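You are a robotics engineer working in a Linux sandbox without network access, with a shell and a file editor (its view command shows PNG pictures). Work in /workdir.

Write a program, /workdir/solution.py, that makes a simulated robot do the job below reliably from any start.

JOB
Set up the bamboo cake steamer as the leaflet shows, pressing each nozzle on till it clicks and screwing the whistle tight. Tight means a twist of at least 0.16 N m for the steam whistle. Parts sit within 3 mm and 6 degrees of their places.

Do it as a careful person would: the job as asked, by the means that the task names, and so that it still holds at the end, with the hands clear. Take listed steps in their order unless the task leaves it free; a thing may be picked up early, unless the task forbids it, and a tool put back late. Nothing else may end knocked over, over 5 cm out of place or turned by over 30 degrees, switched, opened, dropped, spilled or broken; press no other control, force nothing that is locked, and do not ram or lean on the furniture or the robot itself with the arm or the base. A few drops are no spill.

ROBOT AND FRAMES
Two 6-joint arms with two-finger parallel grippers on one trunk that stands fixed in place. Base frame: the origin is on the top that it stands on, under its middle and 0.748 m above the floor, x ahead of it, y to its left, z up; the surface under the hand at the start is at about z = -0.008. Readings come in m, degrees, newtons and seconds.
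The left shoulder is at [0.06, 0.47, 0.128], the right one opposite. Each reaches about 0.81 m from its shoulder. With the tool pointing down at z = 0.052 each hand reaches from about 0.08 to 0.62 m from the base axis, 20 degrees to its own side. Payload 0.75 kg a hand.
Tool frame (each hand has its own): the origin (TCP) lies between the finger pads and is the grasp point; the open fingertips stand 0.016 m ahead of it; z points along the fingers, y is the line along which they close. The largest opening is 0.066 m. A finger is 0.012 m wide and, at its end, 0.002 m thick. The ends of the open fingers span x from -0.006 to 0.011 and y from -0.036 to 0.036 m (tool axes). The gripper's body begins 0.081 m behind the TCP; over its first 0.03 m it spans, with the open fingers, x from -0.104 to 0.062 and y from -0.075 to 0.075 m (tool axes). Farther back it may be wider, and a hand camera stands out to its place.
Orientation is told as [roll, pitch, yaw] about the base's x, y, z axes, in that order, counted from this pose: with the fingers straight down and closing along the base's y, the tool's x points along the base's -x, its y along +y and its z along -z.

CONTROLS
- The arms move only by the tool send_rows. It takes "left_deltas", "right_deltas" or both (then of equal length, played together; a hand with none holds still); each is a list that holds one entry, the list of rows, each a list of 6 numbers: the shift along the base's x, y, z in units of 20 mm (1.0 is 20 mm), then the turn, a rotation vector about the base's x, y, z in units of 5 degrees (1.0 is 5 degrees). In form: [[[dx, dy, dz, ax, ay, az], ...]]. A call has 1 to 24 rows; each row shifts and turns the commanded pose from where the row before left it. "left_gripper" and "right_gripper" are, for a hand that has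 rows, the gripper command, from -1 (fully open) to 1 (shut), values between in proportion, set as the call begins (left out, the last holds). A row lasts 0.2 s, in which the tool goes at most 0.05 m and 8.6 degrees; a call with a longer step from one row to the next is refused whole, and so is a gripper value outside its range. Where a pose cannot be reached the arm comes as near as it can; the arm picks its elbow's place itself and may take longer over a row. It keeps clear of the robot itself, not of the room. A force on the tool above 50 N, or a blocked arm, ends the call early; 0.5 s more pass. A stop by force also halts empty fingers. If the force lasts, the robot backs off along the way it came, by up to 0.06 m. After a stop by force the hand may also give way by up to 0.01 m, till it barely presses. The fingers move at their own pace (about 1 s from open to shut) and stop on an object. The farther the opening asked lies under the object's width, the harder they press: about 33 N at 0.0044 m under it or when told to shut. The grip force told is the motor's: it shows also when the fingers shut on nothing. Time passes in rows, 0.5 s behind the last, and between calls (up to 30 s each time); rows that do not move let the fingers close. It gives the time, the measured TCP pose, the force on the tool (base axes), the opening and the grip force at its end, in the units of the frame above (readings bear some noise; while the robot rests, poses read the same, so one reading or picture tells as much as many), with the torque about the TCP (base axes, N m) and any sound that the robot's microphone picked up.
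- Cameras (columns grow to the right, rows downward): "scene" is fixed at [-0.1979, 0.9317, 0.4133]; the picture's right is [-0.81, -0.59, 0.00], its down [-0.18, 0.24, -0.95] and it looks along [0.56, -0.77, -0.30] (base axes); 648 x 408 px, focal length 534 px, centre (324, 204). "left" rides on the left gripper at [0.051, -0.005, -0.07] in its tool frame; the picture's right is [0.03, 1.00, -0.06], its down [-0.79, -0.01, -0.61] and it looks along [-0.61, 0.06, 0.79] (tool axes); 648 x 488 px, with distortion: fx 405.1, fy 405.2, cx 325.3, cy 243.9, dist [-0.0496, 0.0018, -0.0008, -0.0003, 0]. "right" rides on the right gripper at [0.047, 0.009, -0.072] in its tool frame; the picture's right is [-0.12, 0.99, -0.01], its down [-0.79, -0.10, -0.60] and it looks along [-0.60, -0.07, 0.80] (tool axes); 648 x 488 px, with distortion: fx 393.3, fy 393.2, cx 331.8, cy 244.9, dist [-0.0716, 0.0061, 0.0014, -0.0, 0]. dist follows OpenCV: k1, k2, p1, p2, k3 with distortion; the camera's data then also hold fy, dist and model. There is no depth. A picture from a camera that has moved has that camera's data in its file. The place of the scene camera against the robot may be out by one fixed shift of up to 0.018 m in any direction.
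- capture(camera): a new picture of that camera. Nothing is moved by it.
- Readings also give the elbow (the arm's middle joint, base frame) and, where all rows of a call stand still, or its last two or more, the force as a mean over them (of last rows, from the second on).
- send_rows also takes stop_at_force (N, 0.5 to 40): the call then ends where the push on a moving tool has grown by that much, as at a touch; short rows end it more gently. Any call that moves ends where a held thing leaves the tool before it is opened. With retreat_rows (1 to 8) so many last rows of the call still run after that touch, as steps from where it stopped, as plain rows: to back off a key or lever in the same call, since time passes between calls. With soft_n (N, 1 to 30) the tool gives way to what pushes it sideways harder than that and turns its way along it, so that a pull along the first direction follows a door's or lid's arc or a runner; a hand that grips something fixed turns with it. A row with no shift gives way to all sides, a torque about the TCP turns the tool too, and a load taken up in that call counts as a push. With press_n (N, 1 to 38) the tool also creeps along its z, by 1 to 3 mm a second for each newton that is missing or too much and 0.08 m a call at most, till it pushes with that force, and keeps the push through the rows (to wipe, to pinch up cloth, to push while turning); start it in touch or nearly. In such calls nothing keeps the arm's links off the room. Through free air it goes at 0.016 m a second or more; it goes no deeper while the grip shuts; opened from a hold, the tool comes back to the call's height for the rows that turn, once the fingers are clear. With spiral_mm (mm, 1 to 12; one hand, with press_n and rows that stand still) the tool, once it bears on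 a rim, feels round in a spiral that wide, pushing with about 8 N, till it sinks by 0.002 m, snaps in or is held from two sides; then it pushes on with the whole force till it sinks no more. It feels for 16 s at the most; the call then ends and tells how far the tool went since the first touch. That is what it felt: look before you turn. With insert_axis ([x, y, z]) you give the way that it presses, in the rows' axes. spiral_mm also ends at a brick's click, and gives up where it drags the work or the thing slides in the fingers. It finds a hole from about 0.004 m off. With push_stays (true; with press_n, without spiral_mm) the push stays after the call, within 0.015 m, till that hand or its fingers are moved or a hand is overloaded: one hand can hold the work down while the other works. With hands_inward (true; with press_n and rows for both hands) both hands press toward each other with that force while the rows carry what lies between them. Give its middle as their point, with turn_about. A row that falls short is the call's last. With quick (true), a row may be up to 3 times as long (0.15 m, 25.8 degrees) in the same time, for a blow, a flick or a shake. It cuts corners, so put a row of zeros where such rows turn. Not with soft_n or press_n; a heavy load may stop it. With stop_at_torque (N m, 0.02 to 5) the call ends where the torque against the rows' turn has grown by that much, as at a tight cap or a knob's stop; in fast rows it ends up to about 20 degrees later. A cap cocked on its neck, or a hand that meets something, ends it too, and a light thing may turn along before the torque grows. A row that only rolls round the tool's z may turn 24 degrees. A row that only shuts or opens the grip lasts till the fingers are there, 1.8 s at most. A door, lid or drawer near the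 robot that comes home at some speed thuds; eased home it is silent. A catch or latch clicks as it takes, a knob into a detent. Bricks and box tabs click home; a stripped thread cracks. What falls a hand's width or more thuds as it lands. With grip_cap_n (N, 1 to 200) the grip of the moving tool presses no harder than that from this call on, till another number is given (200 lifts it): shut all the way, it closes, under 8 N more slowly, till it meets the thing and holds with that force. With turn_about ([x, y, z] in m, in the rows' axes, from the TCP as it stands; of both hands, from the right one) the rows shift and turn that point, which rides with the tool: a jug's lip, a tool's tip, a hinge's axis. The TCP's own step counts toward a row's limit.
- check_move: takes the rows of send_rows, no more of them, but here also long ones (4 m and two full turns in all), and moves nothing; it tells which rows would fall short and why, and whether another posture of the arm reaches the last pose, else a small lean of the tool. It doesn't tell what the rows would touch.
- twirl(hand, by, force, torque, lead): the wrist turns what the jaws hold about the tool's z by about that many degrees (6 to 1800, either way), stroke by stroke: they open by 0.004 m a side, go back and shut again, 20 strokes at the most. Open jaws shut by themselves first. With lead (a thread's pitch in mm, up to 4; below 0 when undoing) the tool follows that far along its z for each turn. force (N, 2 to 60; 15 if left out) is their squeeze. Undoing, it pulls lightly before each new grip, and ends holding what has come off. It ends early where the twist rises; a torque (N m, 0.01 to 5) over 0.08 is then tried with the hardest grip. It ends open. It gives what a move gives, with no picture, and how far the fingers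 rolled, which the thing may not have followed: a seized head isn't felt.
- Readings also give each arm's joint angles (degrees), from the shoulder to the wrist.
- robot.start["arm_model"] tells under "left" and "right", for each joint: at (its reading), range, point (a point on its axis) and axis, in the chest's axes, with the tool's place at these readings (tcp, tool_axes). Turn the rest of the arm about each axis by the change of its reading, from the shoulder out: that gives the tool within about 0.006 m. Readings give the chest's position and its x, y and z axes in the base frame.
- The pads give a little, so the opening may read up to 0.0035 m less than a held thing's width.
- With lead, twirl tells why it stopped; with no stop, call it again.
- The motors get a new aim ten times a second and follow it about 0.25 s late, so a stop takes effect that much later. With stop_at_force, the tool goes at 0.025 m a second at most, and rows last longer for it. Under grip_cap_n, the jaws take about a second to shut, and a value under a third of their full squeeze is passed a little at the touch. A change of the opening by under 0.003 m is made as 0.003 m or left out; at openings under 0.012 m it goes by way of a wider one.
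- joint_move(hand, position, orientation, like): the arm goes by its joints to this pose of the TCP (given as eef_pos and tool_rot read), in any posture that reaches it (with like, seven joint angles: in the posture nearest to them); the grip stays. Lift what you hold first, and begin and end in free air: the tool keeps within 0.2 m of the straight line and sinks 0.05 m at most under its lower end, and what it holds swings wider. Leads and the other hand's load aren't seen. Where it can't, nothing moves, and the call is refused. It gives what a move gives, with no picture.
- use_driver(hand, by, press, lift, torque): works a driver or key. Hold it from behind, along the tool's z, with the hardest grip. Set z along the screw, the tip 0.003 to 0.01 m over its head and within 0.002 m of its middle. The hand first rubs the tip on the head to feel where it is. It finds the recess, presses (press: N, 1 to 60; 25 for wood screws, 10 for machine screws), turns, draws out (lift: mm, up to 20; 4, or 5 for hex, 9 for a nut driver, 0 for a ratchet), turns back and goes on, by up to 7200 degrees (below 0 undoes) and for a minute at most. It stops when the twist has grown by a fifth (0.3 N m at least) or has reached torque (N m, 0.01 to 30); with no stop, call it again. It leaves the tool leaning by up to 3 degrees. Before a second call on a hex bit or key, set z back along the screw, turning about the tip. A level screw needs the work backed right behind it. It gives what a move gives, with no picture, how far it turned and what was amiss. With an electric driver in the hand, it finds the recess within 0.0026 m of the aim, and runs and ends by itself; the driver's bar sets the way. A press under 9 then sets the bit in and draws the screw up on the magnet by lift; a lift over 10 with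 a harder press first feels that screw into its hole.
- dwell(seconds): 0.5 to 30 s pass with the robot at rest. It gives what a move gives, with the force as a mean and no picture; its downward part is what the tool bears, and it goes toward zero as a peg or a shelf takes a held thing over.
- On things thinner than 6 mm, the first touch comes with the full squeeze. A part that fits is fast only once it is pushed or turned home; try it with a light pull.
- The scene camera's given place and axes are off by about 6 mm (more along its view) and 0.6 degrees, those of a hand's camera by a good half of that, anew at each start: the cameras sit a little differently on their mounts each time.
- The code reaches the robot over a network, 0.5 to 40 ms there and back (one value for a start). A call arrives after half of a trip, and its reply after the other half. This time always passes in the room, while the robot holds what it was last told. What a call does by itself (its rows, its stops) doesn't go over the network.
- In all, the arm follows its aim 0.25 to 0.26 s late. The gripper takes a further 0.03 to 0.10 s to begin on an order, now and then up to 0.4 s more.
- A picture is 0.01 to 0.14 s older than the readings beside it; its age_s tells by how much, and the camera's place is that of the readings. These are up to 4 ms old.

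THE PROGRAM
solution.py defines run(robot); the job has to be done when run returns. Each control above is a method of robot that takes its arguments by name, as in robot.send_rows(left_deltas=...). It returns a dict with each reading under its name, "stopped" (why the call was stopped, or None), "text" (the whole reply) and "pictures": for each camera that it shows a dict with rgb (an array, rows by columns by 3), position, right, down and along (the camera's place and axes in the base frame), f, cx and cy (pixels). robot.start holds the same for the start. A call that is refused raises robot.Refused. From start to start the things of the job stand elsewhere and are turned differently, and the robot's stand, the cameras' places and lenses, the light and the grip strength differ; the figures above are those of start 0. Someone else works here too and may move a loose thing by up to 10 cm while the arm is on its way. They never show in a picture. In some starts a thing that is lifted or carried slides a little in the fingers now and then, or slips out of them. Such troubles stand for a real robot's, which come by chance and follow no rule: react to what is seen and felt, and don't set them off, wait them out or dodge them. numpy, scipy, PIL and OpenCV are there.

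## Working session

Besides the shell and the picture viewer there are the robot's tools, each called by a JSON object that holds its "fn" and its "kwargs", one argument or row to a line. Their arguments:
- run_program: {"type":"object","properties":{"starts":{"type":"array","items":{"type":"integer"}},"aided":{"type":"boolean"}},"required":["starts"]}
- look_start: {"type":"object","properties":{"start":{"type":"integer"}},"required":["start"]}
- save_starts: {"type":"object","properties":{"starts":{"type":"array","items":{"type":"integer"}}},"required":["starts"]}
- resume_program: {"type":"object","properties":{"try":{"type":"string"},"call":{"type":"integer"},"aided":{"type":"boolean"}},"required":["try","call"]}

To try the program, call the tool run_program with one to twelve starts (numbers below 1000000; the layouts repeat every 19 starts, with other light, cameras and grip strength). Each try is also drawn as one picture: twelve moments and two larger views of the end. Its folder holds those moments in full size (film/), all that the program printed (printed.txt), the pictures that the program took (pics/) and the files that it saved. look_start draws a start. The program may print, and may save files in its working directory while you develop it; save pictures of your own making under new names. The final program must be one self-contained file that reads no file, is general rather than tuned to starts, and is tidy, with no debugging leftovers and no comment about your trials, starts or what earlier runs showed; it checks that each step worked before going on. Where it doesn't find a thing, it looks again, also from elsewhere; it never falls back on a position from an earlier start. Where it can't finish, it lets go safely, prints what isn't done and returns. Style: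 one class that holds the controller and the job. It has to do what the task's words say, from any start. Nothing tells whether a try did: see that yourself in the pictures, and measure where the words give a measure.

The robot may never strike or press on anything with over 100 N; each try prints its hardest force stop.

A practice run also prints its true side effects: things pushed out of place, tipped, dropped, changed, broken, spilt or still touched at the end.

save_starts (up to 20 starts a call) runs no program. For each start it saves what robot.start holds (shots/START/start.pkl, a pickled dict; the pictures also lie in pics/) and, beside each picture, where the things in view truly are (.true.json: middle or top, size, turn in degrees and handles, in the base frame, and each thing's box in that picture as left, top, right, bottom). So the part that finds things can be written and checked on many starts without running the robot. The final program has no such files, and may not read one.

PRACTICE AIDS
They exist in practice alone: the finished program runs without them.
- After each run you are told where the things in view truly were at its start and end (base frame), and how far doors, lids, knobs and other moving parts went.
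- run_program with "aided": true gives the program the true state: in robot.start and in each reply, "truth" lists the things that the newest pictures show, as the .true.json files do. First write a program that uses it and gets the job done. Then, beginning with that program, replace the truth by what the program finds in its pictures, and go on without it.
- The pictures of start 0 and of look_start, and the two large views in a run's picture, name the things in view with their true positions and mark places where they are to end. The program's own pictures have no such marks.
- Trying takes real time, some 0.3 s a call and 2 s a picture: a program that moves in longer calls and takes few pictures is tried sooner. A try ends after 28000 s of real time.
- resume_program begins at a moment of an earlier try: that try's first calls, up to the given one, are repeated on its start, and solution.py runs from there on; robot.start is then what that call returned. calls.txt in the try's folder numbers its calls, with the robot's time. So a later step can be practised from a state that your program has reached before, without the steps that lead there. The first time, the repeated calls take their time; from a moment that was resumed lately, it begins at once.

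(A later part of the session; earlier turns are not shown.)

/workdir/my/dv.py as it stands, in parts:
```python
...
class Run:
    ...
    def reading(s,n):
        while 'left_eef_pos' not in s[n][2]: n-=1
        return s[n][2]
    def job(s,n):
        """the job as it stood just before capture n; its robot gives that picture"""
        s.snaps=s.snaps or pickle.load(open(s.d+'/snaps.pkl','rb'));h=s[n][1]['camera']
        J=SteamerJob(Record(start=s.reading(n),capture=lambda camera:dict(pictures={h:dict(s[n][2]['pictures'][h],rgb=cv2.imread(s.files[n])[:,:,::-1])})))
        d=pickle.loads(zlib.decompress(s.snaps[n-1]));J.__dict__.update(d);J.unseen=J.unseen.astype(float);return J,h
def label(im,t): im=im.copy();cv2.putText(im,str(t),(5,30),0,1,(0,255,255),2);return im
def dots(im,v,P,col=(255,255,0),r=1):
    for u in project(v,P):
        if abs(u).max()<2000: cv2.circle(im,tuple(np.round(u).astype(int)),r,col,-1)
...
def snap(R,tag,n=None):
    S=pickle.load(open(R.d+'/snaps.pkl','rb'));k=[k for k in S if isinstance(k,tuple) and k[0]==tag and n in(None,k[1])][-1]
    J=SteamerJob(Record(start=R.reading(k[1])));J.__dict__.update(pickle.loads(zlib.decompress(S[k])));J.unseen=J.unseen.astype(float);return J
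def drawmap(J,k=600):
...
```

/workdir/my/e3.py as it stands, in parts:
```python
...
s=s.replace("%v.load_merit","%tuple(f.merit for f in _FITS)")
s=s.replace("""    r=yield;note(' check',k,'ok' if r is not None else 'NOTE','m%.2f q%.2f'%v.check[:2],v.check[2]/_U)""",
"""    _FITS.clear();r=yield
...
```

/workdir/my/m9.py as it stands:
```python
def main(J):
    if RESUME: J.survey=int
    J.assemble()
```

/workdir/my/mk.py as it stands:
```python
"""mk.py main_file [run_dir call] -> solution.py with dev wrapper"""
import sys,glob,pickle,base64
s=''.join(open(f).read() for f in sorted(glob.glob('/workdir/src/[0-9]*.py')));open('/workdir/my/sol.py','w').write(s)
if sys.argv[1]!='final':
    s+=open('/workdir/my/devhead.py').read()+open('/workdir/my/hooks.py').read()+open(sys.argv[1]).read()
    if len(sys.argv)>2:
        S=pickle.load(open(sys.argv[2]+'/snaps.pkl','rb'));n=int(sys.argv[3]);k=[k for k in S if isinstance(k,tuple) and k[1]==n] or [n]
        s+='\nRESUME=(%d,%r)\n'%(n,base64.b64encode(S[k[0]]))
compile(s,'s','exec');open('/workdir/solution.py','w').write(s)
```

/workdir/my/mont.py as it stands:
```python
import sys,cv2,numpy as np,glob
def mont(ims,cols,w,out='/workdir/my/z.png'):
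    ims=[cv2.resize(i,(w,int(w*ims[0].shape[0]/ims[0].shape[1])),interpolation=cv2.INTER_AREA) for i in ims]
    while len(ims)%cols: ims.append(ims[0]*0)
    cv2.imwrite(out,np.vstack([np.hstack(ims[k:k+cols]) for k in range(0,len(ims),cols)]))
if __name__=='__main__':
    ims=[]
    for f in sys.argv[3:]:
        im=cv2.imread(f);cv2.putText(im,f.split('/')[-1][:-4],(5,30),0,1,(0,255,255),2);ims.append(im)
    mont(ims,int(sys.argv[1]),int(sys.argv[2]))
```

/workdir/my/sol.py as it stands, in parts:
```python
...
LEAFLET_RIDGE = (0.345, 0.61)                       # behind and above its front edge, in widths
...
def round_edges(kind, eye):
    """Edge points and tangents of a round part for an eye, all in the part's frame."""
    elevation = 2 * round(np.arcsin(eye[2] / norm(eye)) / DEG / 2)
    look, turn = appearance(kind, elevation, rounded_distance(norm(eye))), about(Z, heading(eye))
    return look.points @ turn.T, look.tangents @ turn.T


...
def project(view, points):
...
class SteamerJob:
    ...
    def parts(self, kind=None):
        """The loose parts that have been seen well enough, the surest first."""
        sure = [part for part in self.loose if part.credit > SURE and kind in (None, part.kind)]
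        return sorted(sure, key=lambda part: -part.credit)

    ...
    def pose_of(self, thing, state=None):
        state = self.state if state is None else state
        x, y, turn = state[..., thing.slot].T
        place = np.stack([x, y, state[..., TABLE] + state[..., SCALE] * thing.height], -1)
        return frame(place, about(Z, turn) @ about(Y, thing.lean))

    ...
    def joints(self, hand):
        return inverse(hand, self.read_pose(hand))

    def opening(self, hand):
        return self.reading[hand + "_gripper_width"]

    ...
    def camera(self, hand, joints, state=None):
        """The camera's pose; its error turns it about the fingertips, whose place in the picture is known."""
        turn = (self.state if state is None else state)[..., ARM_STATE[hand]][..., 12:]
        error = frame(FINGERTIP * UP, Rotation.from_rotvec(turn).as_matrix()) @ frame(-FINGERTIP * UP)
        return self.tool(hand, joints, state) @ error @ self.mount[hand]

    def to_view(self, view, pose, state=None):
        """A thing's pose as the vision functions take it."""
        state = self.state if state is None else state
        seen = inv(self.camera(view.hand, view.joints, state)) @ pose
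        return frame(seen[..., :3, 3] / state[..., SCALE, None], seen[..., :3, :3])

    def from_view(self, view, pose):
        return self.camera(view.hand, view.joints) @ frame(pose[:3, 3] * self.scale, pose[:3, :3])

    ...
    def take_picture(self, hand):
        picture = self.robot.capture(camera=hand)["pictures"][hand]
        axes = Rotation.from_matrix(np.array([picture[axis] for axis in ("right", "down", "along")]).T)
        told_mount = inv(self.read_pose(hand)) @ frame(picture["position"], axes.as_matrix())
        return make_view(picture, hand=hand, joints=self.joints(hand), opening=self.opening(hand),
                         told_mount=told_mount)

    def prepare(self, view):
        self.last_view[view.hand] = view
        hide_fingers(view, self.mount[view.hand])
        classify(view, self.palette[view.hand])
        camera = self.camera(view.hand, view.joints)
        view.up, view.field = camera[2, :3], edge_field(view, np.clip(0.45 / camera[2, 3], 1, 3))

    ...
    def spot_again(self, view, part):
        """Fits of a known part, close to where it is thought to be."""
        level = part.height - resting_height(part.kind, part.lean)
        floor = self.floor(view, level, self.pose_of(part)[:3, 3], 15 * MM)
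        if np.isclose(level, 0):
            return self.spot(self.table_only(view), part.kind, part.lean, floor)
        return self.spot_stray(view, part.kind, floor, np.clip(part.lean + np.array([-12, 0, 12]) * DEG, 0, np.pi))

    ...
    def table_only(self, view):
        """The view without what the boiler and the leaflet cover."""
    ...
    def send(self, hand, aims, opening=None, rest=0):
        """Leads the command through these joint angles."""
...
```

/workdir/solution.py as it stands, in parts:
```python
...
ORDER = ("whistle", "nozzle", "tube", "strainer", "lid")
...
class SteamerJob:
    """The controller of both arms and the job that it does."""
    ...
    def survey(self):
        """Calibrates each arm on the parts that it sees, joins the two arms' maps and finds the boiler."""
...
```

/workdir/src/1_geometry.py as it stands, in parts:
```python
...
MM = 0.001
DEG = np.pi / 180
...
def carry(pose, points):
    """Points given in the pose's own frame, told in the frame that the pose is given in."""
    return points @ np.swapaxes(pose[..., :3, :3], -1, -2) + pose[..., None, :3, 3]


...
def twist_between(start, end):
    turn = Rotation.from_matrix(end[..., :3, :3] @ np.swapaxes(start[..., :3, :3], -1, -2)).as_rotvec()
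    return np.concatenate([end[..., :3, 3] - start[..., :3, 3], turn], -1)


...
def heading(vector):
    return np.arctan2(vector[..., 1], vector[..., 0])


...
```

View /workdir/my/z.png

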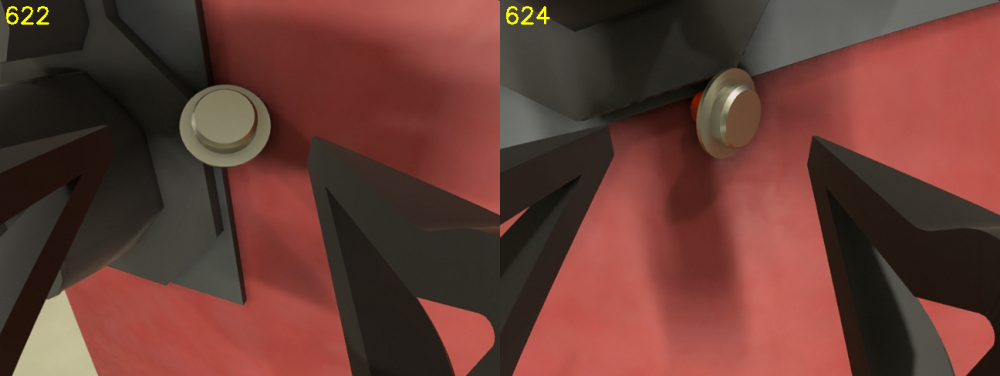

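```bash
cd /workdir; cat > my/t9.py <<'E'
from dv import *
ims=[]
for d in sorted(glob.glob('/workdir/runs/02[1-6]*')):
    name=d.split('/')[-1]
    if name in('021_start1','021_start2','021_start4','022_start5','022_start7'): continue
    R=Run(name);J=snap(R,'end');best=(0,)
    w=J.room.leaflet_width;C=carry(J.room.leaflet,np.array([[LEAFLET_RIDGE[0]*u,s,LEAFLET_RIDGE[1]*u] for u,s in[(1,.5),(1,-.5),(0,-.5),(0,.5)]])*w)
    G=np.array([C[3]+a*(C[2]-C[3])+b*(C[0]-C[3]) for a in np.linspace(0,1,8) for b in np.linspace(0,.8,6)])
    for n in R.files:
        h=R[n][1]['camera'];J.reading=R.reading(n);cam=inv(J.camera(h,J.joints(h)));p=R[n][2]['pictures'][h]
        v=Record(focal=np.array([p['f']]*2),centre=np.array([p['cx'],p['cy']]),lens=np.array(p['dist']));u=project(v,carry(cam,G))
        s=np.mean((u[:,0]>0)&(u[:,0]<648)&(u[:,1]>0)&(u[:,1]<(190 if J.opening(h)<.06 else 260)))
        if s>best[0]: best=(s,n,project(v,carry(cam,C)))
    H=cv2.getPerspectiveTransform(best[2].astype(np.float32),np.float32([[0,0],[400,0],[400,280],[0,280]]))
    p=R[0][2]['pictures']['scene'];f=sorted(glob.glob(d+'/pics/*scene.png'))
    if f:
        A=np.array([p['right'],p['down'],p['along']]);q=(C-p['position'])@A.T;H=cv2.getPerspectiveTransform((q[:,:2]/q[:,2:]*p['f']+[p['cx'],p['cy']]).astype(np.float32),np.float32([[0,0],[400,0],[400,280],[0,280]]))
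    ims.append(label(cv2.warpPerspective(cv2.imread(f[0] if f else R.files[best[1]]),H,(400,280),flags=cv2.INTER_CUBIC),name[9:]))
mont(ims,6,300)
E
python my/t9.py
```

```text
(no output)
```

View /workdir/my/z.png

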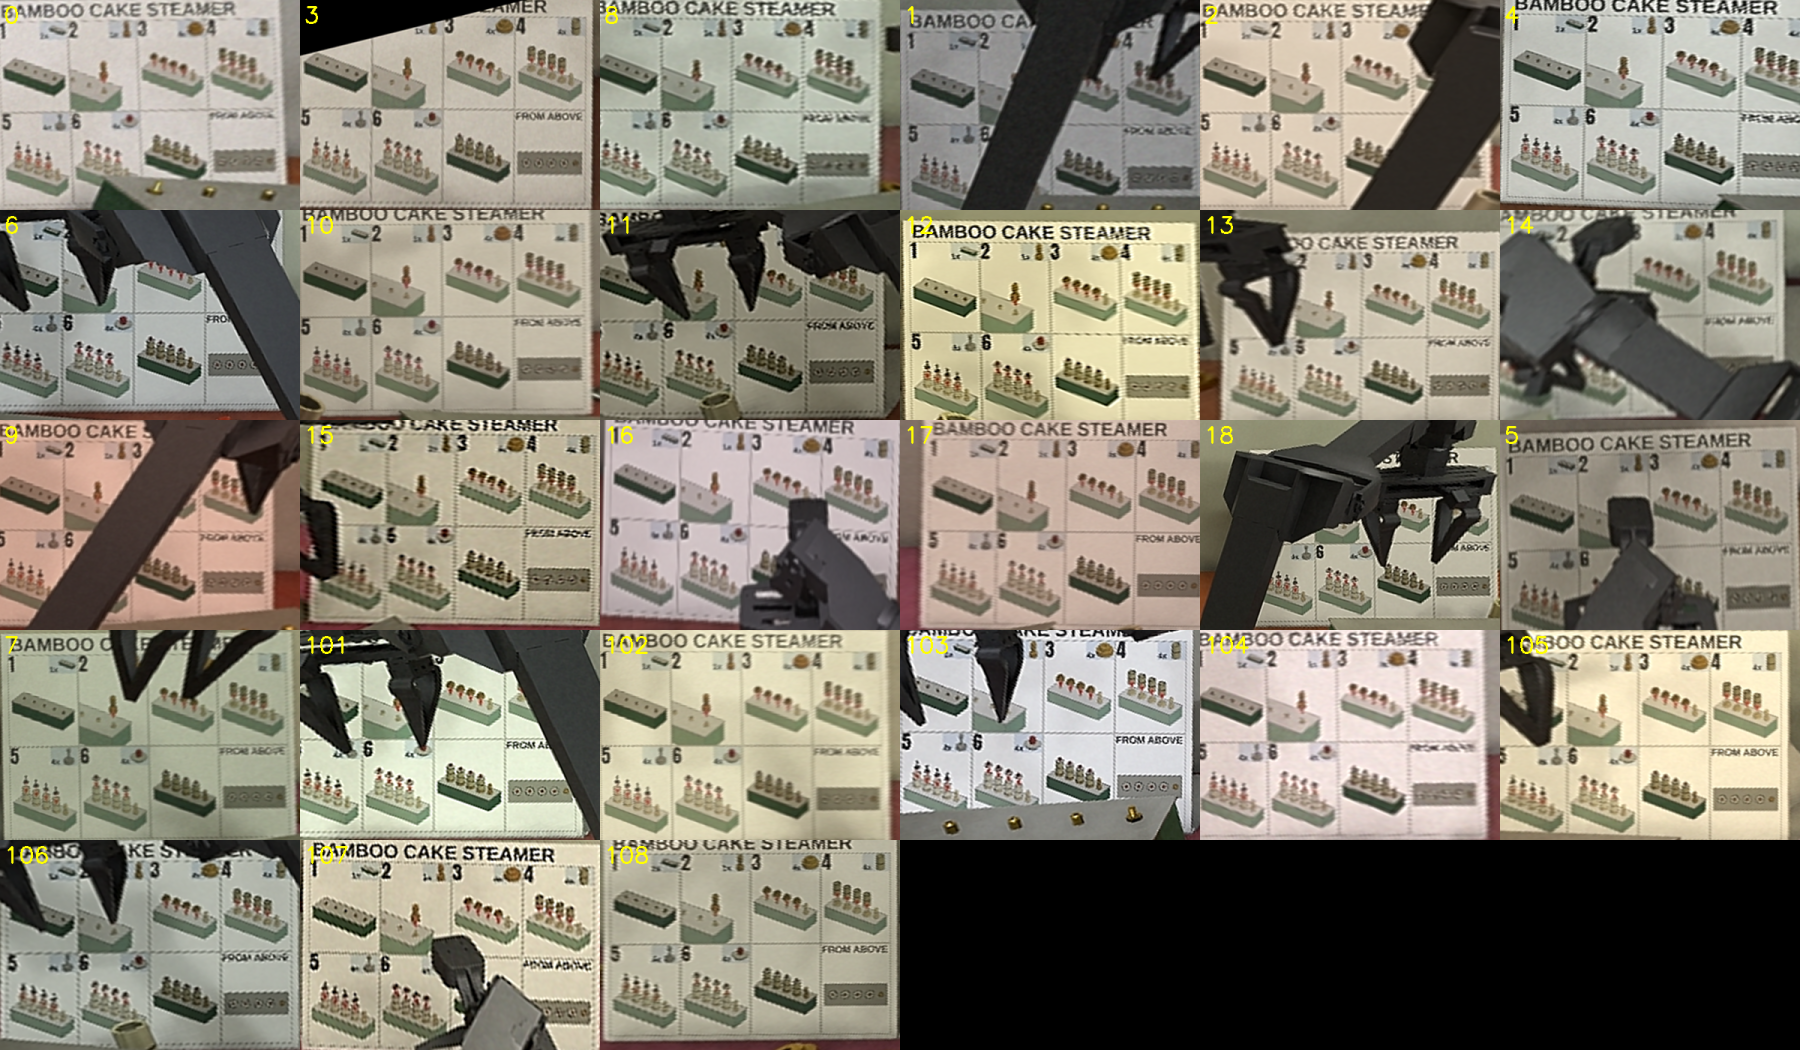

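```bash
cd /workdir; cp -r src my/src_f
python my/mk.py my/m9.py
```

```text
(no output)
```

{"fn": "run_program", "kwargs": {
  "starts": [109,110,111,112,113,114,115,116,117,118],
  "aided": true
}}

```text
start 109: the simulator could not run this start; take another

start 110: the simulator could not run this start; take another

start 111: the simulator could not run this start; take another

start 112: the program ran to its end; ended at 1119 s after 656 calls; force stops 0; side effects: none; picture: runs/030_start112/film.png
truly, at the start (base frame, m): cake boiler middle [0.315, -0.144, 0.04], turned 17.0 degrees; bamboo tube middle [0.463, -0.248, 0.03], turned -167.0 degrees; tube strainer middle [0.212, 0.095, 0.018], turned -175.0 degrees; tube lid middle [0.611, -0.351, 0.01], turned -129.0 degrees; bamboo tube middle [0.336, 0.222, 0.03], turned 0.0 degrees; tube strainer middle [0.163, 0.364, 0.018], turned 63.0 degrees; bamboo tube middle [0.461, 0.245, 0.03], turned 5.0 degrees; tube strainer middle [0.244, 0.365, 0.018], turned 55.0 degrees; tube lid middle [0.427, -0.434, 0.01], turned -38.0 degrees; tube lid middle [0.39, 0.057, 0.01], turned 118.0 degrees; steam nozzle middle [0.208, -0.286, 0.008], turned 16.0 degrees; steam nozzle middle [0.369, -0.289, 0.008], turned -109.0 degrees; steam nozzle middle [0.304, -0.336, 0.008], turned -66.0 degrees; steam nozzle middle [0.369, -0.474, 0.008], turned -154.0 degrees; steam whistle middle [0.194, -0.393, 0.008], turned 84.0 degrees; leaflet middle [0.633, -0.05, 0.131], turned -91.0 degrees
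truly, at the end (base frame, m): cake boiler middle [0.315, -0.145, 0.04], turned 17.0 degrees; bamboo tube middle [0.263, -0.161, 0.112], turned -138.0 degrees; tube lid middle [0.262, -0.161, 0.151], turned -37.0 degrees; bamboo tube middle [0.323, -0.143, 0.112], turned -56.0 degrees; tube lid middle [0.383, -0.124, 0.151], turned -19.0 degrees; bamboo tube middle [0.383, -0.124, 0.112], turned -40.0 degrees; tube lid middle [0.202, -0.179, 0.151], turned 19.0 degrees; bamboo tube middle [0.202, -0.179, 0.112], turned -108.0 degrees; tube lid middle [0.323, -0.142, 0.151], turned 113.0 degrees; steam nozzle middle [0.384, -0.123, 0.079], turned -16.0 degrees; steam nozzle middle [0.323, -0.142, 0.079], turned -86.0 degrees; steam nozzle middle [0.263, -0.161, 0.079], turned -39.0 degrees; steam nozzle middle [0.203, -0.179, 0.079], turned -93.0 degrees; steam whistle middle [0.44, -0.106, 0.102], turned 168.0 degrees
the whistle is tightened to 0.41 N m
the steamer is set up
calls 656 cpu 218

start 113: the simulator could not run this start; take another

start 114: the program ran to its end; ended at 1167 s after 427 calls; force stops 0; side effects: none; picture: runs/030_start114/film.png
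truly, at the start (base frame, m): cake boiler middle [0.419, -0.066, 0.036], turned 72.0 degrees; bamboo tube middle [0.463, 0.397, 0.025], turned 150.0 degrees; tube strainer middle [0.195, -0.468, 0.013], turned -14.0 degrees; tube lid middle [0.556, 0.25, 0.006], turned -112.0 degrees; bamboo tube middle [0.229, 0.316, 0.025], turned -1.0 degrees; tube strainer middle [0.263, -0.311, 0.013], turned -42.0 degrees; tube lid middle [0.353, -0.275, 0.006], turned -45.0 degrees; bamboo tube middle [0.325, 0.199, 0.025], turned -71.0 degrees; tube strainer middle [0.287, -0.435, 0.013], turned 30.0 degrees; tube lid middle [0.627, 0.334, 0.006], turned 144.0 degrees; bamboo tube middle [0.335, 0.511, 0.025], turned -152.0 degrees; tube strainer middle [0.123, -0.02, 0.013], turned 17.0 degrees; tube lid middle [0.229, 0.046, 0.006], turned -167.0 degrees; steam nozzle middle [0.195, -0.005, 0.003], turned -177.0 degrees; steam nozzle middle [0.134, -0.243, 0.003], turned 115.0 degrees; steam nozzle middle [0.463, 0.32, 0.003], turned 30.0 degrees
truly, at the end (base frame, m): cake boiler middle [0.419, -0.066, 0.036], turned 72.0 degrees; bamboo tube middle [0.463, 0.397, 0.025], turned 150.0 degrees; tube strainer middle [0.195, -0.468, 0.013], turned -14.0 degrees; tube lid middle [0.556, 0.25, 0.006], turned -112.0 degrees; bamboo tube middle [0.229, 0.316, 0.025], turned -1.0 degrees; tube strainer middle [0.263, -0.311, 0.013], turned -42.0 degrees; tube lid middle [0.353, -0.275, 0.006], turned -45.0 degrees; bamboo tube middle [0.325, 0.199, 0.025], turned -71.0 degrees; tube strainer middle [0.287, -0.435, 0.013], turned 30.0 degrees; tube lid middle [0.627, 0.334, 0.006], turned 144.0 degrees; bamboo tube middle [0.335, 0.511, 0.025], turned -152.0 degrees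; tube strainer middle [0.123, -0.02, 0.013], turned 17.0 degrees; tube lid middle [0.229, 0.046, 0.006], turned -167.0 degrees; steam nozzle middle [0.195, -0.005, 0.003], turned -177.0 degrees; steam nozzle middle [0.134, -0.243, 0.003], turned 115.0 degrees; steam nozzle middle [0.463, 0.32, 0.003], turned 30.0 degrees
trying again: the whistle isn't where it was
trying again: no whistle is to be seen
trying again: the whistle isn't where it was
trying again: the whistle isn't where it was
trying again: the whistle isn't where it was
trying again: no whistle is to be seen
trying again: the whistle isn't where it was
trying again: the whistle isn't where it was
trying again: no whistle is to be seen
trying again: the whistle isn't where it was
trying again: the whistle isn't where it was
giving up, as the whistle isn't where it was. Not done: fitting 1 x whistle, fitting 4 x nozzle, fitting 4 x tube, fitting 4 x strainer, fitting 4 x lid, tightening
calls 427 cpu 362

start 115: the program ran to its end; ended at 681 s after 381 calls; force stops 0; side effects: none; picture: runs/030_start115/film.png
truly, at the start (base frame, m): cake boiler middle [0.395, -0.026, 0.044], turned -93.0 degrees; bamboo tube middle [0.638, 0.284, 0.033], turned 55.0 degrees; tube lid middle [0.325, 0.225, 0.011], turned 46.0 degrees; bamboo tube middle [0.264, 0.309, 0.033], turned 157.0 degrees; tube strainer middle [0.151, 0.072, 0.019], turned -143.0 degrees; tube lid middle [0.286, -0.427, 0.011], turned -109.0 degrees; bamboo tube middle [0.339, -0.353, 0.033], turned -107.0 degrees; tube strainer middle [0.454, 0.457, 0.019], turned -155.0 degrees; tube lid middle [0.284, 0.043, 0.011], turned 28.0 degrees; bamboo tube middle [0.268, -0.343, 0.033], turned 106.0 degrees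; tube strainer middle [0.55, -0.338, 0.019], turned -65.0 degrees; tube lid middle [0.196, 0.004, 0.011], turned -125.0 degrees; steam nozzle middle [0.23, -0.094, 0.008], turned -73.0 degrees; steam nozzle middle [0.162, -0.218, 0.008], turned -57.0 degrees; steam nozzle middle [0.438, -0.353, 0.008], turned -43.0 degrees; steam nozzle middle [0.324, -0.578, 0.008], turned -18.0 degrees
truly, at the end (base frame, m): cake boiler middle [0.395, -0.026, 0.044], turned -93.0 degrees; bamboo tube middle [0.638, 0.284, 0.033], turned 55.0 degrees; tube strainer middle [0.283, -0.217, 0.019], turned 63.0 degrees; tube lid middle [0.325, 0.225, 0.011], turned 46.0 degrees; bamboo tube middle [0.402, 0.107, 0.125], turned 151.0 degrees; tube strainer middle [0.151, 0.072, 0.019], turned -143.0 degrees; tube lid middle [0.286, -0.427, 0.011], turned -109.0 degrees; bamboo tube middle [0.391, -0.106, 0.125], turned -81.0 degrees; tube strainer middle [0.454, 0.457, 0.019], turned -155.0 degrees; tube lid middle [0.284, 0.043, 0.011], turned 28.0 degrees; bamboo tube middle [0.395, -0.036, 0.126], turned 127.0 degrees; tube strainer middle [0.55, -0.338, 0.019], turned -65.0 degrees; tube lid middle [0.196, 0.004, 0.011], turned -125.0 degrees; steam nozzle middle [0.402, 0.107, 0.088], turned -46.0 degrees; steam nozzle middle [0.395, -0.036, 0.088], turned -6.0 degrees; steam nozzle middle [0.391, -0.107, 0.088], turned 55.0 degrees
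the whistle is tightened to 0.43 N m
trying again: the nozzle isn't where it was
trying again: no arm can take the tube where it lies
trying again: no arm can take the tube where it lies
trying again: no arm can take the tube where it lies
trying again: no arm can take the tube where it lies
trying again: no arm can take the tube where it lies
trying again: no arm can take the tube where it lies
trying again: no arm can take the tube where it lies
trying again: no arm can take the tube where it lies
trying again: no arm can take the tube where it lies
trying again: no arm can take the tube where it lies
trying again: no arm can take the tube where it lies
giving up, as no arm can take the tube where it lies. Not done: fitting 1 x tube, fitting 4 x strainer, fitting 4 x lid
calls 381 cpu 217

start 116: the simulator could not run this start; take another

start 117: the simulator could not run this start; take another

start 118: the program ran to its end; ended at 1068 s after 617 calls; force stops 0; side effects: none; picture: runs/030_start118/film.png
truly, at the start (base frame, m): cake boiler middle [0.404, -0.13, 0.039], turned 88.0 degrees; bamboo tube middle [0.204, -0.283, 0.028], turned -169.0 degrees; tube strainer middle [0.26, -0.135, 0.016], turned 148.0 degrees; bamboo tube middle [0.201, 0.361, 0.028], turned -49.0 degrees; tube strainer middle [0.283, 0.373, 0.016], turned 164.0 degrees; tube lid middle [0.286, -0.354, 0.009], turned 172.0 degrees; bamboo tube middle [0.363, 0.183, 0.028], turned 137.0 degrees; tube strainer middle [0.279, 0.294, 0.016], turned 97.0 degrees; tube lid middle [0.485, -0.356, 0.009], turned 132.0 degrees; bamboo tube middle [0.602, -0.473, 0.028], turned -47.0 degrees; tube strainer middle [0.652, -0.321, 0.016],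 turned 146.0 degrees; tube lid middle [0.065, -0.321, 0.009], turned 67.0 degrees; steam nozzle middle [0.477, 0.292, 0.007], turned 161.0 degrees; steam nozzle middle [0.348, -0.513, 0.007], turned 22.0 degrees; steam nozzle middle [0.239, 0.134, 0.007], turned 37.0 degrees; steam whistle middle [0.536, 0.369, 0.007], turned -170.0 degrees
truly, at the end (base frame, m): cake boiler middle [0.404, -0.13, 0.039], turned 88.0 degrees; bamboo tube middle [0.402, -0.186, 0.11], turned 176.0 degrees; tube lid middle [0.401, -0.249, 0.149], turned 84.0 degrees; bamboo tube middle [0.406, -0.059, 0.11], turned -165.0 degrees; tube lid middle [0.404, -0.122, 0.149], turned -170.0 degrees; bamboo tube middle [0.403, -0.122, 0.11], turned 84.0 degrees; tube strainer middle [0.403, -0.121, 0.109], turned 35.0 degrees; tube lid middle [0.402, -0.185, 0.149], turned 176.0 degrees; bamboo tube middle [0.4, -0.248, 0.11], turned -13.0 degrees; tube lid middle [0.406, -0.059, 0.149], turned 157.0 degrees; steam nozzle middle [0.406, -0.059, 0.077], turned 93.0 degrees; steam nozzle middle [0.401, -0.248, 0.077], turned 66.0 degrees; steam nozzle middle [0.404, -0.122, 0.077], turned 5.0 degrees; steam nozzle middle [0.402, -0.185, 0.077], turned 173.0 degrees; steam whistle middle [0.408, 0.0, 0.1], turned 70.0 degrees
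the whistle is tightened to 0.41 N m
the steamer is set up
calls 617 cpu 221
```

```bash
cd /workdir; python my/mk.py final; ls runs | tail -6; df -h /workdir /tmp | tail -2; free -m | head -2; grep -v " look " runs/030_start114/dev.txt | head -24 | cut -c1-100; cat > my/t10.py <<'E'
from dv import *
R=Run('030_start114');s=set()
for i,l in enumerate(R.log):
    for t in l[2].get('truth',[]) or []:
        if 'whistle' in t['name'] or 'leaflet' in t['name']:
            if str(t) not in s: print(i,t)
            s.add(str(t))
a=drawmap(snap(R,'end'));J=snap(R,'end');print(J.room.leaflet[:3,3]*1000,J.room.leaflet_width,J.room.high*1000,J.room.low*1000,heading(J.room.axes[:,0])/DEG)
R=Run('030_start115');print({str(t) for l in R.log for t in l[2].get('truth',[]) if 'leaflet' in t['name']});J=snap(R,'end');print(J.room.leaflet[:3,3]*1000,J.room.leaflet_width,J.room.high*1000,J.room.low*1000,heading(J.room.axes[:,0])/DEG)
mont([a,drawmap(J)],2,700)
E
python my/t10.py
```

```text
030_start113
030_start114
030_start115
030_start116
030_start117
030_start118
/dev/vda        252G  7.0G   75G   9% /
/dev/vda        252G  7.0G   75G   9% /
               total        used        free      shared  buff/cache   available
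Mem:            3984         379        3524          13         309        3605
[62] PLAN whistle [ 392 -364   67] 96 st 4 r tilt 1 via [ 225 -204] 96
[74]  load m0.50 0.50 [-0.  -0.  -0.2 -0.   0.4 -0. ] w 16.8/18.0 tilt 1
[78]  lower 0.2 F [-0.9, -1.4, 3.2]
[81] PLAN whistle [ 223 -204   89] 96 st 4 l tilt 41 via [120 110] 0
[85] SETBACK the whistle isn't where it was
[147] SETBACK no whistle is to be seen
[164] PLAN whistle [ 223 -204   89] 96 st 4 l tilt 41 via [ 60 230] 0
[168] SETBACK the whistle isn't where it was
[178] PLAN whistle [ 223 -204   88] 96 st 4 l tilt 41 via [150 170] 0
[182] SETBACK the whistle isn't where it was
[197] PLAN whistle [ 222 -204   89] 96 st 4 l tilt 41 via [150  50] 0
[201] SETBACK the whistle isn't where it was
[263] SETBACK no whistle is to be seen
[281] PLAN whistle [ 223 -204   89] 96 st 4 l tilt 41 via [150  50] 0
[285] SETBACK the whistle isn't where it was
[293] PLAN whistle [ 222 -204   88] 96 st 4 l tilt 41 via [180 245] 0
[297] SETBACK the whistle isn't where it was
[359] SETBACK no whistle is to be seen
[387] PLAN whistle [ 223 -204   89] 96 st 4 l tilt 46 via [150 170] 0
[391] SETBACK the whistle isn't where it was
[401] PLAN whistle [ 223 -204   89] 96 st 4 l tilt 46 via [300 155] 0
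[405] SETBACK the whistle isn't where it was
[421] PLAN whistle [ 223 -204   89] 96 st 4 l tilt 46 via [150  50] 0
[425] SETBACK the whistle isn't where it was
[542.9  -5.   -9.1] 0.52 [738.9 659.7] [ -59.4 -598.2] -8.130088806152344
set()
[518.3  20.6  -7.6] 0.585 [727.1 619.4] [ -72.2 -643. ] -2.0952529907226567
```

View /workdir/my/z.png

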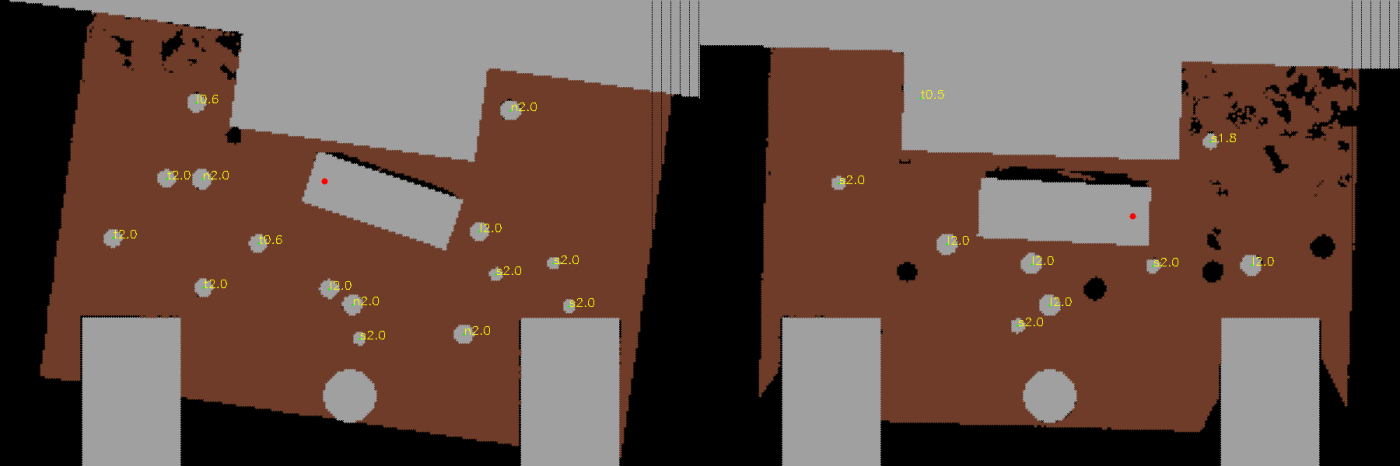

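```bash
cd /workdir; ls runs/030_start109 runs/030_start116; cat > my/t11.py <<'E'
from dv import *
R=Run('030_start114');ims=[]
for n in (85,168,391):
    J,h=R.job(n);v=J.take_picture(h);J.prepare(v);p=J.parts('whistle')[0];im=label(cv2.imread(R.files[n]),n)
    P=J.to_view(v,J.pose_of(p));dots(im,v,carry(P,round_edges('whistle',inv(P)[:3,3])[0]),(255,0,255))
    for f in J.spot_again(v,p): print(n,'m%.2f q%.2f'%(f.merit,f.quality),f.seen,twist_between(J.pose_of(p),J.from_view(v,f.pose))/np.repeat([MM,DEG],3));dots(im,v,carry(f.pose,round_edges('whistle',inv(f.pose)[:3,3])[0]))
    ims.append(im)
ims.append(cv2.cvtColor((v.colours['brass']*200+55*J.table_only(v).usable).astype(np.uint8),cv2.COLOR_GRAY2BGR));print(J.palette)
mont(ims,2,640)
E
python my/t11.py
```

```text
runs/030_start109:
dev.txt
pics
printed.txt
solution.py

runs/030_start116:
dev.txt
pics
printed.txt
solution.pyTraceback (most recent call last):
  File "/workdir/my/t11.py", line 4, in <module>
    J,h=R.job(n);v=J.take_picture(h);J.prepare(v);p=J.parts('whistle')[0];im=label(cv2.imread(R.files[n]),n)
                                                    ~~~~~~~~~~~~~~~~~~^^^
IndexError: list index out of range
```

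View /workdir/my/z.png

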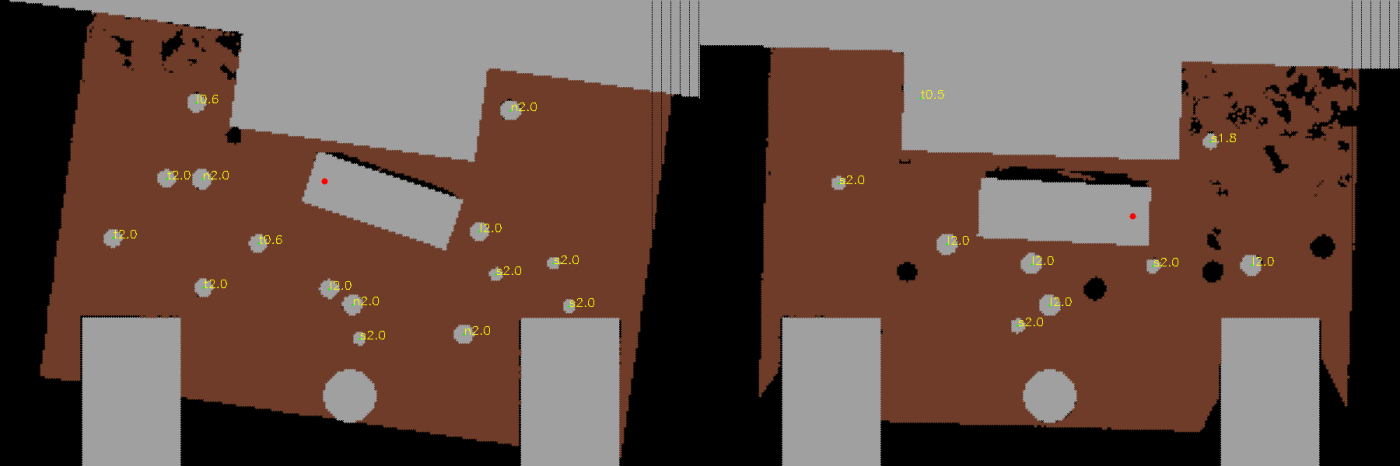

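```bash
cd /workdir; for s in 109 110 111 113 116 117; do echo $s $(ls runs/030_start$s/pics | wc -l) $(tail -1 runs/030_start$s/dev.txt | cut -c1-80) / $(tail -c 300 runs/030_start$s/printed.txt); done; sed -i "s/p=J.parts('whistle')\[0\]/p=[p for p in J.loose if p.kind=='whistle'][0]/" my/t11.py; python my/t11.py
```

```text
109 58 /
110 58 /
111 58 /
113 58 /
116 58 /
117 58 /
85 m0.36 q0.56 102 [ 1.2  1.4  0.4 -0.1 -0.   0. ]
168 m0.36 q0.56 102 [ 0.6  2.6 -0.5 -0.2  0.  -0.3]
168 m0.09 q0.14 96 [   3.4   -5.8    0.4    0.1   -0.6 -178.2]
391 m0.33 q0.53 100 [ 0.6  1.6  0.1 -0.3 -0.  -0.4]
{'left': namespace(grey=array([0.1, 0.4], dtype=float32), table=array([0.4, 0.2], dtype=float32)), 'right': namespace(grey=array([0. , 0.2], dtype=float32), table=array([0.4, 0.6], dtype=float32))}
```

View /workdir/my/z.png

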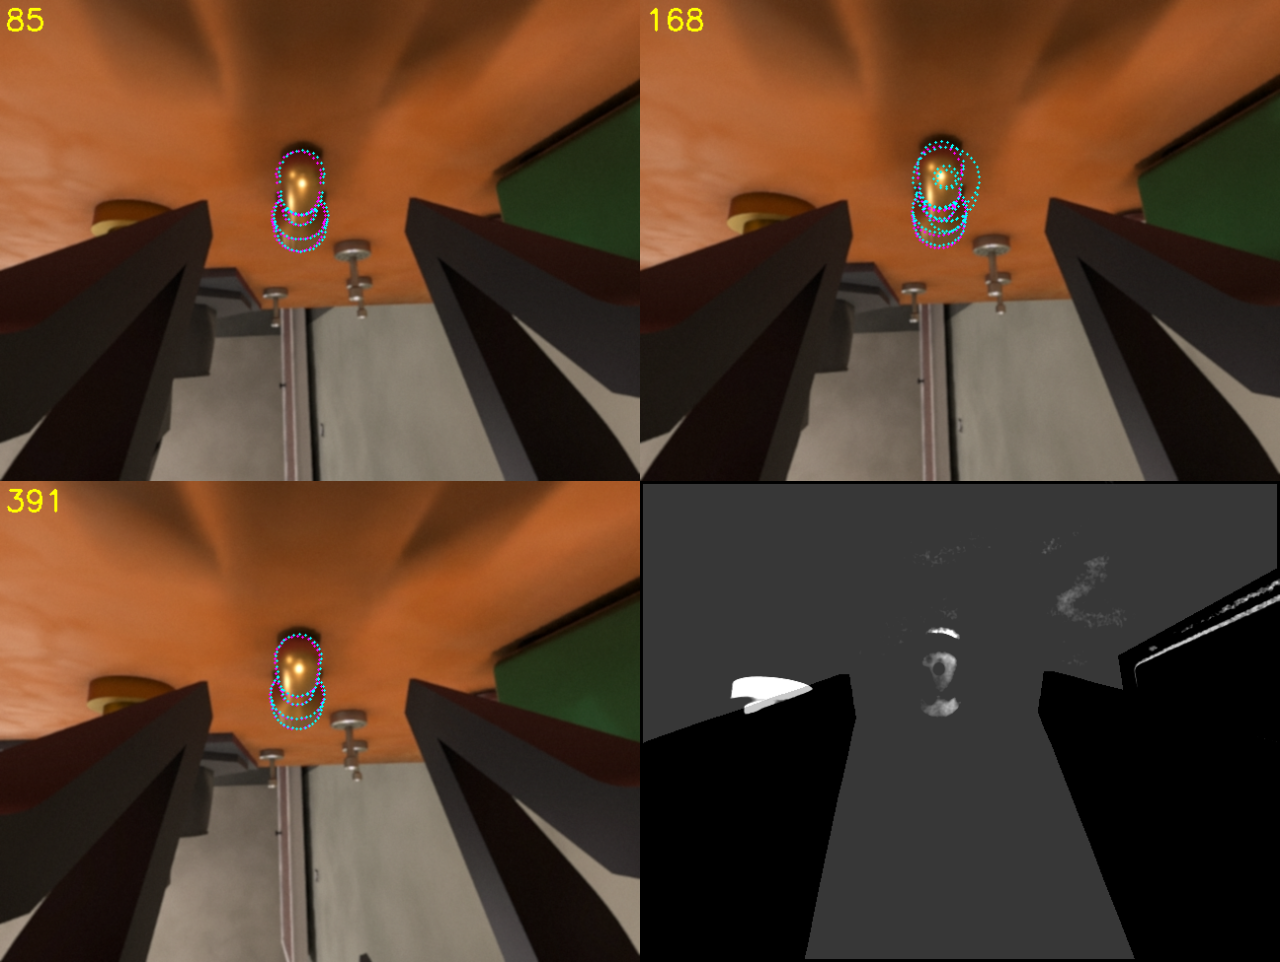

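```bash
cd /workdir; dmesg 2>/dev/null | tail -5; for s in 109 110 111 112 113 114 115 116 117 118; do d=runs/030_start$s; echo $s $(stat -c %y $d/solution.py | cut -c12-19) $(ls $d/pics/*.png | sort | sed -n '1p;29p;30p' | xargs stat -c %y | cut -c12-19) $(stat -c %y $d/printed.txt | cut -c12-19); done; for d in runs/026_start10[5-8] runs/024_start1[5-8]; do echo $d $(ls $d/pics/*.png | sort | sed -n '1p;29p;30p' | xargs stat -c %y | cut -c12-19); done; cat > my/sv.py <<'E'
"""replays a recorded survey"""
from dv import *
import time,resource
def resurvey(name):
    R=Run(name);ns=iter(sorted(R.files)[:26]);J=SteamerJob(Record(start=R[0][2]))
    def cap(camera):
        n=next(ns);J.reading=R.reading(n);return dict(pictures={camera:dict(R[n][2]['pictures'][camera],rgb=cv2.imread(R.files[n])[:,:,::-1])})
    J.robot.capture=cap;J.regain_aims=J.travel=J.move=lambda *a,**k:None;J.survey();return J,R
if __name__=='__main__':
    import cProfile,pstats
    t=time.time();p=cProfile.Profile();J,R=p.runcall(resurvey,sys.argv[1]);print('s',time.time()-t,'cpu',time.process_time(),'MB',resource.getrusage(0).ru_maxrss/1000,[len(J.parts(k)) for k in ORDER])
    pstats.Stats(p).sort_stats('cumtime').print_stats(22)
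E
python my/sv.py 030_start112 | cut -c1-130
```

```text
109 03:27:13 00:00:00 00:00:00 03:27:13
110 03:27:13 00:00:00 00:00:00 03:27:13
111 03:27:35 00:00:00 00:00:00 03:27:36
112 03:27:13 00:00:00 00:00:00 00:00:00 04:14:49
113 03:27:00 00:00:00 00:00:00 03:27:00
114 03:26:58 00:00:00 00:00:00 00:00:00 04:08:31
115 03:27:18 00:00:00 00:00:00 00:00:00 04:02:20
116 03:26:58 00:00:00 00:00:00 03:26:58
117 03:27:35 00:00:00 00:00:00 03:27:35
118 03:26:58 00:00:00 00:00:00 00:00:00 04:13:10
runs/026_start105 00:00:00 00:00:00 00:00:00
runs/026_start106 00:00:00 00:00:00 00:00:00
runs/026_start107 00:00:00 00:00:00 00:00:00
runs/026_start108 00:00:00 00:00:00 00:00:00
runs/024_start15 00:00:00 00:00:00 00:00:00
runs/024_start16 00:00:00 00:00:00 00:00:00
runs/024_start17 00:00:00 00:00:00 00:00:00
runs/024_start18 00:00:00 00:00:00 00:00:00
s 18.090110540390015 cpu 31.30826102 MB 536.516 [1, 4, 4, 4, 4]
         5729923 function calls (5729895 primitive calls) in 18.090 seconds

   Ordered by: cumulative time
   List reduced from 499 to 22 due to restriction <22>

   ncalls  tottime  percall  cumtime  percall filename:lineno(function)
        1    0.000    0.000   18.090   18.090 /workdir/my/sv.py:4(resurvey)
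        1    0.003    0.003   18.059   18.059 /workdir/my/sol.py:987(survey)
       78    0.003    0.000   12.157    0.156 /workdir/my/sol.py:824(spot_parts)
      338    0.354    0.001   11.857    0.035 /workdir/my/sol.py:799(spot)
      686    1.315    0.002    8.232    0.012 /workdir/my/sol.py:448(likeness)
       26    0.001    0.000    5.162    0.199 /workdir/my/sol.py:1024(note_surroundings)
     6110    0.219    0.000    4.586    0.001 /workdir/my/sol.py:439(edge_agreement)
    25776    4.117    0.000    4.431    0.000 /workdir/my/sol.py:356(project)
     8050    0.394    0.000    3.399    0.000 /workdir/my/sol.py:370(project_edges)
        1    0.030    0.030    2.643    2.643 /workdir/my/sol.py:944(find_boiler)
    29218    1.624    0.000    2.103    0.000 /workdir/my/sol.py:365(lookup)
      388    0.187    0.000    2.071    0.005 /workdir/my/sol.py:498(fit_pose)
      348    0.005    0.000    1.884    0.005 /workdir/my/sol.py:531(fit_part)
   126234    1.497    0.000    1.497    0.000 {method 'reduce' of 'numpy.ufunc' objects}
      388    0.137    0.000    1.440    0.004 /workdir/my/sol.py:257(appearance)
       14    0.115    0.008    1.424    0.102 /workdir/my/sol.py:548(find_mount)
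     3042    0.119    0.000    1.422    0.000 /workdir/my/sol.py:315(boiler_edges)
    47104    0.258    0.000    1.087    0.000 /workdir/my/sol.py:52(unit)
    16950    0.118    0.000    0.929    0.000 /workdir/my/sol.py:308(round_edges)
     2353    0.168    0.000    0.797    0.000 /workdir/my/sol.py:268(in_sight)
     1940    0.289    0.000    0.721    0.000 /workdir/my/sol.py:481(nearest_edges)
```

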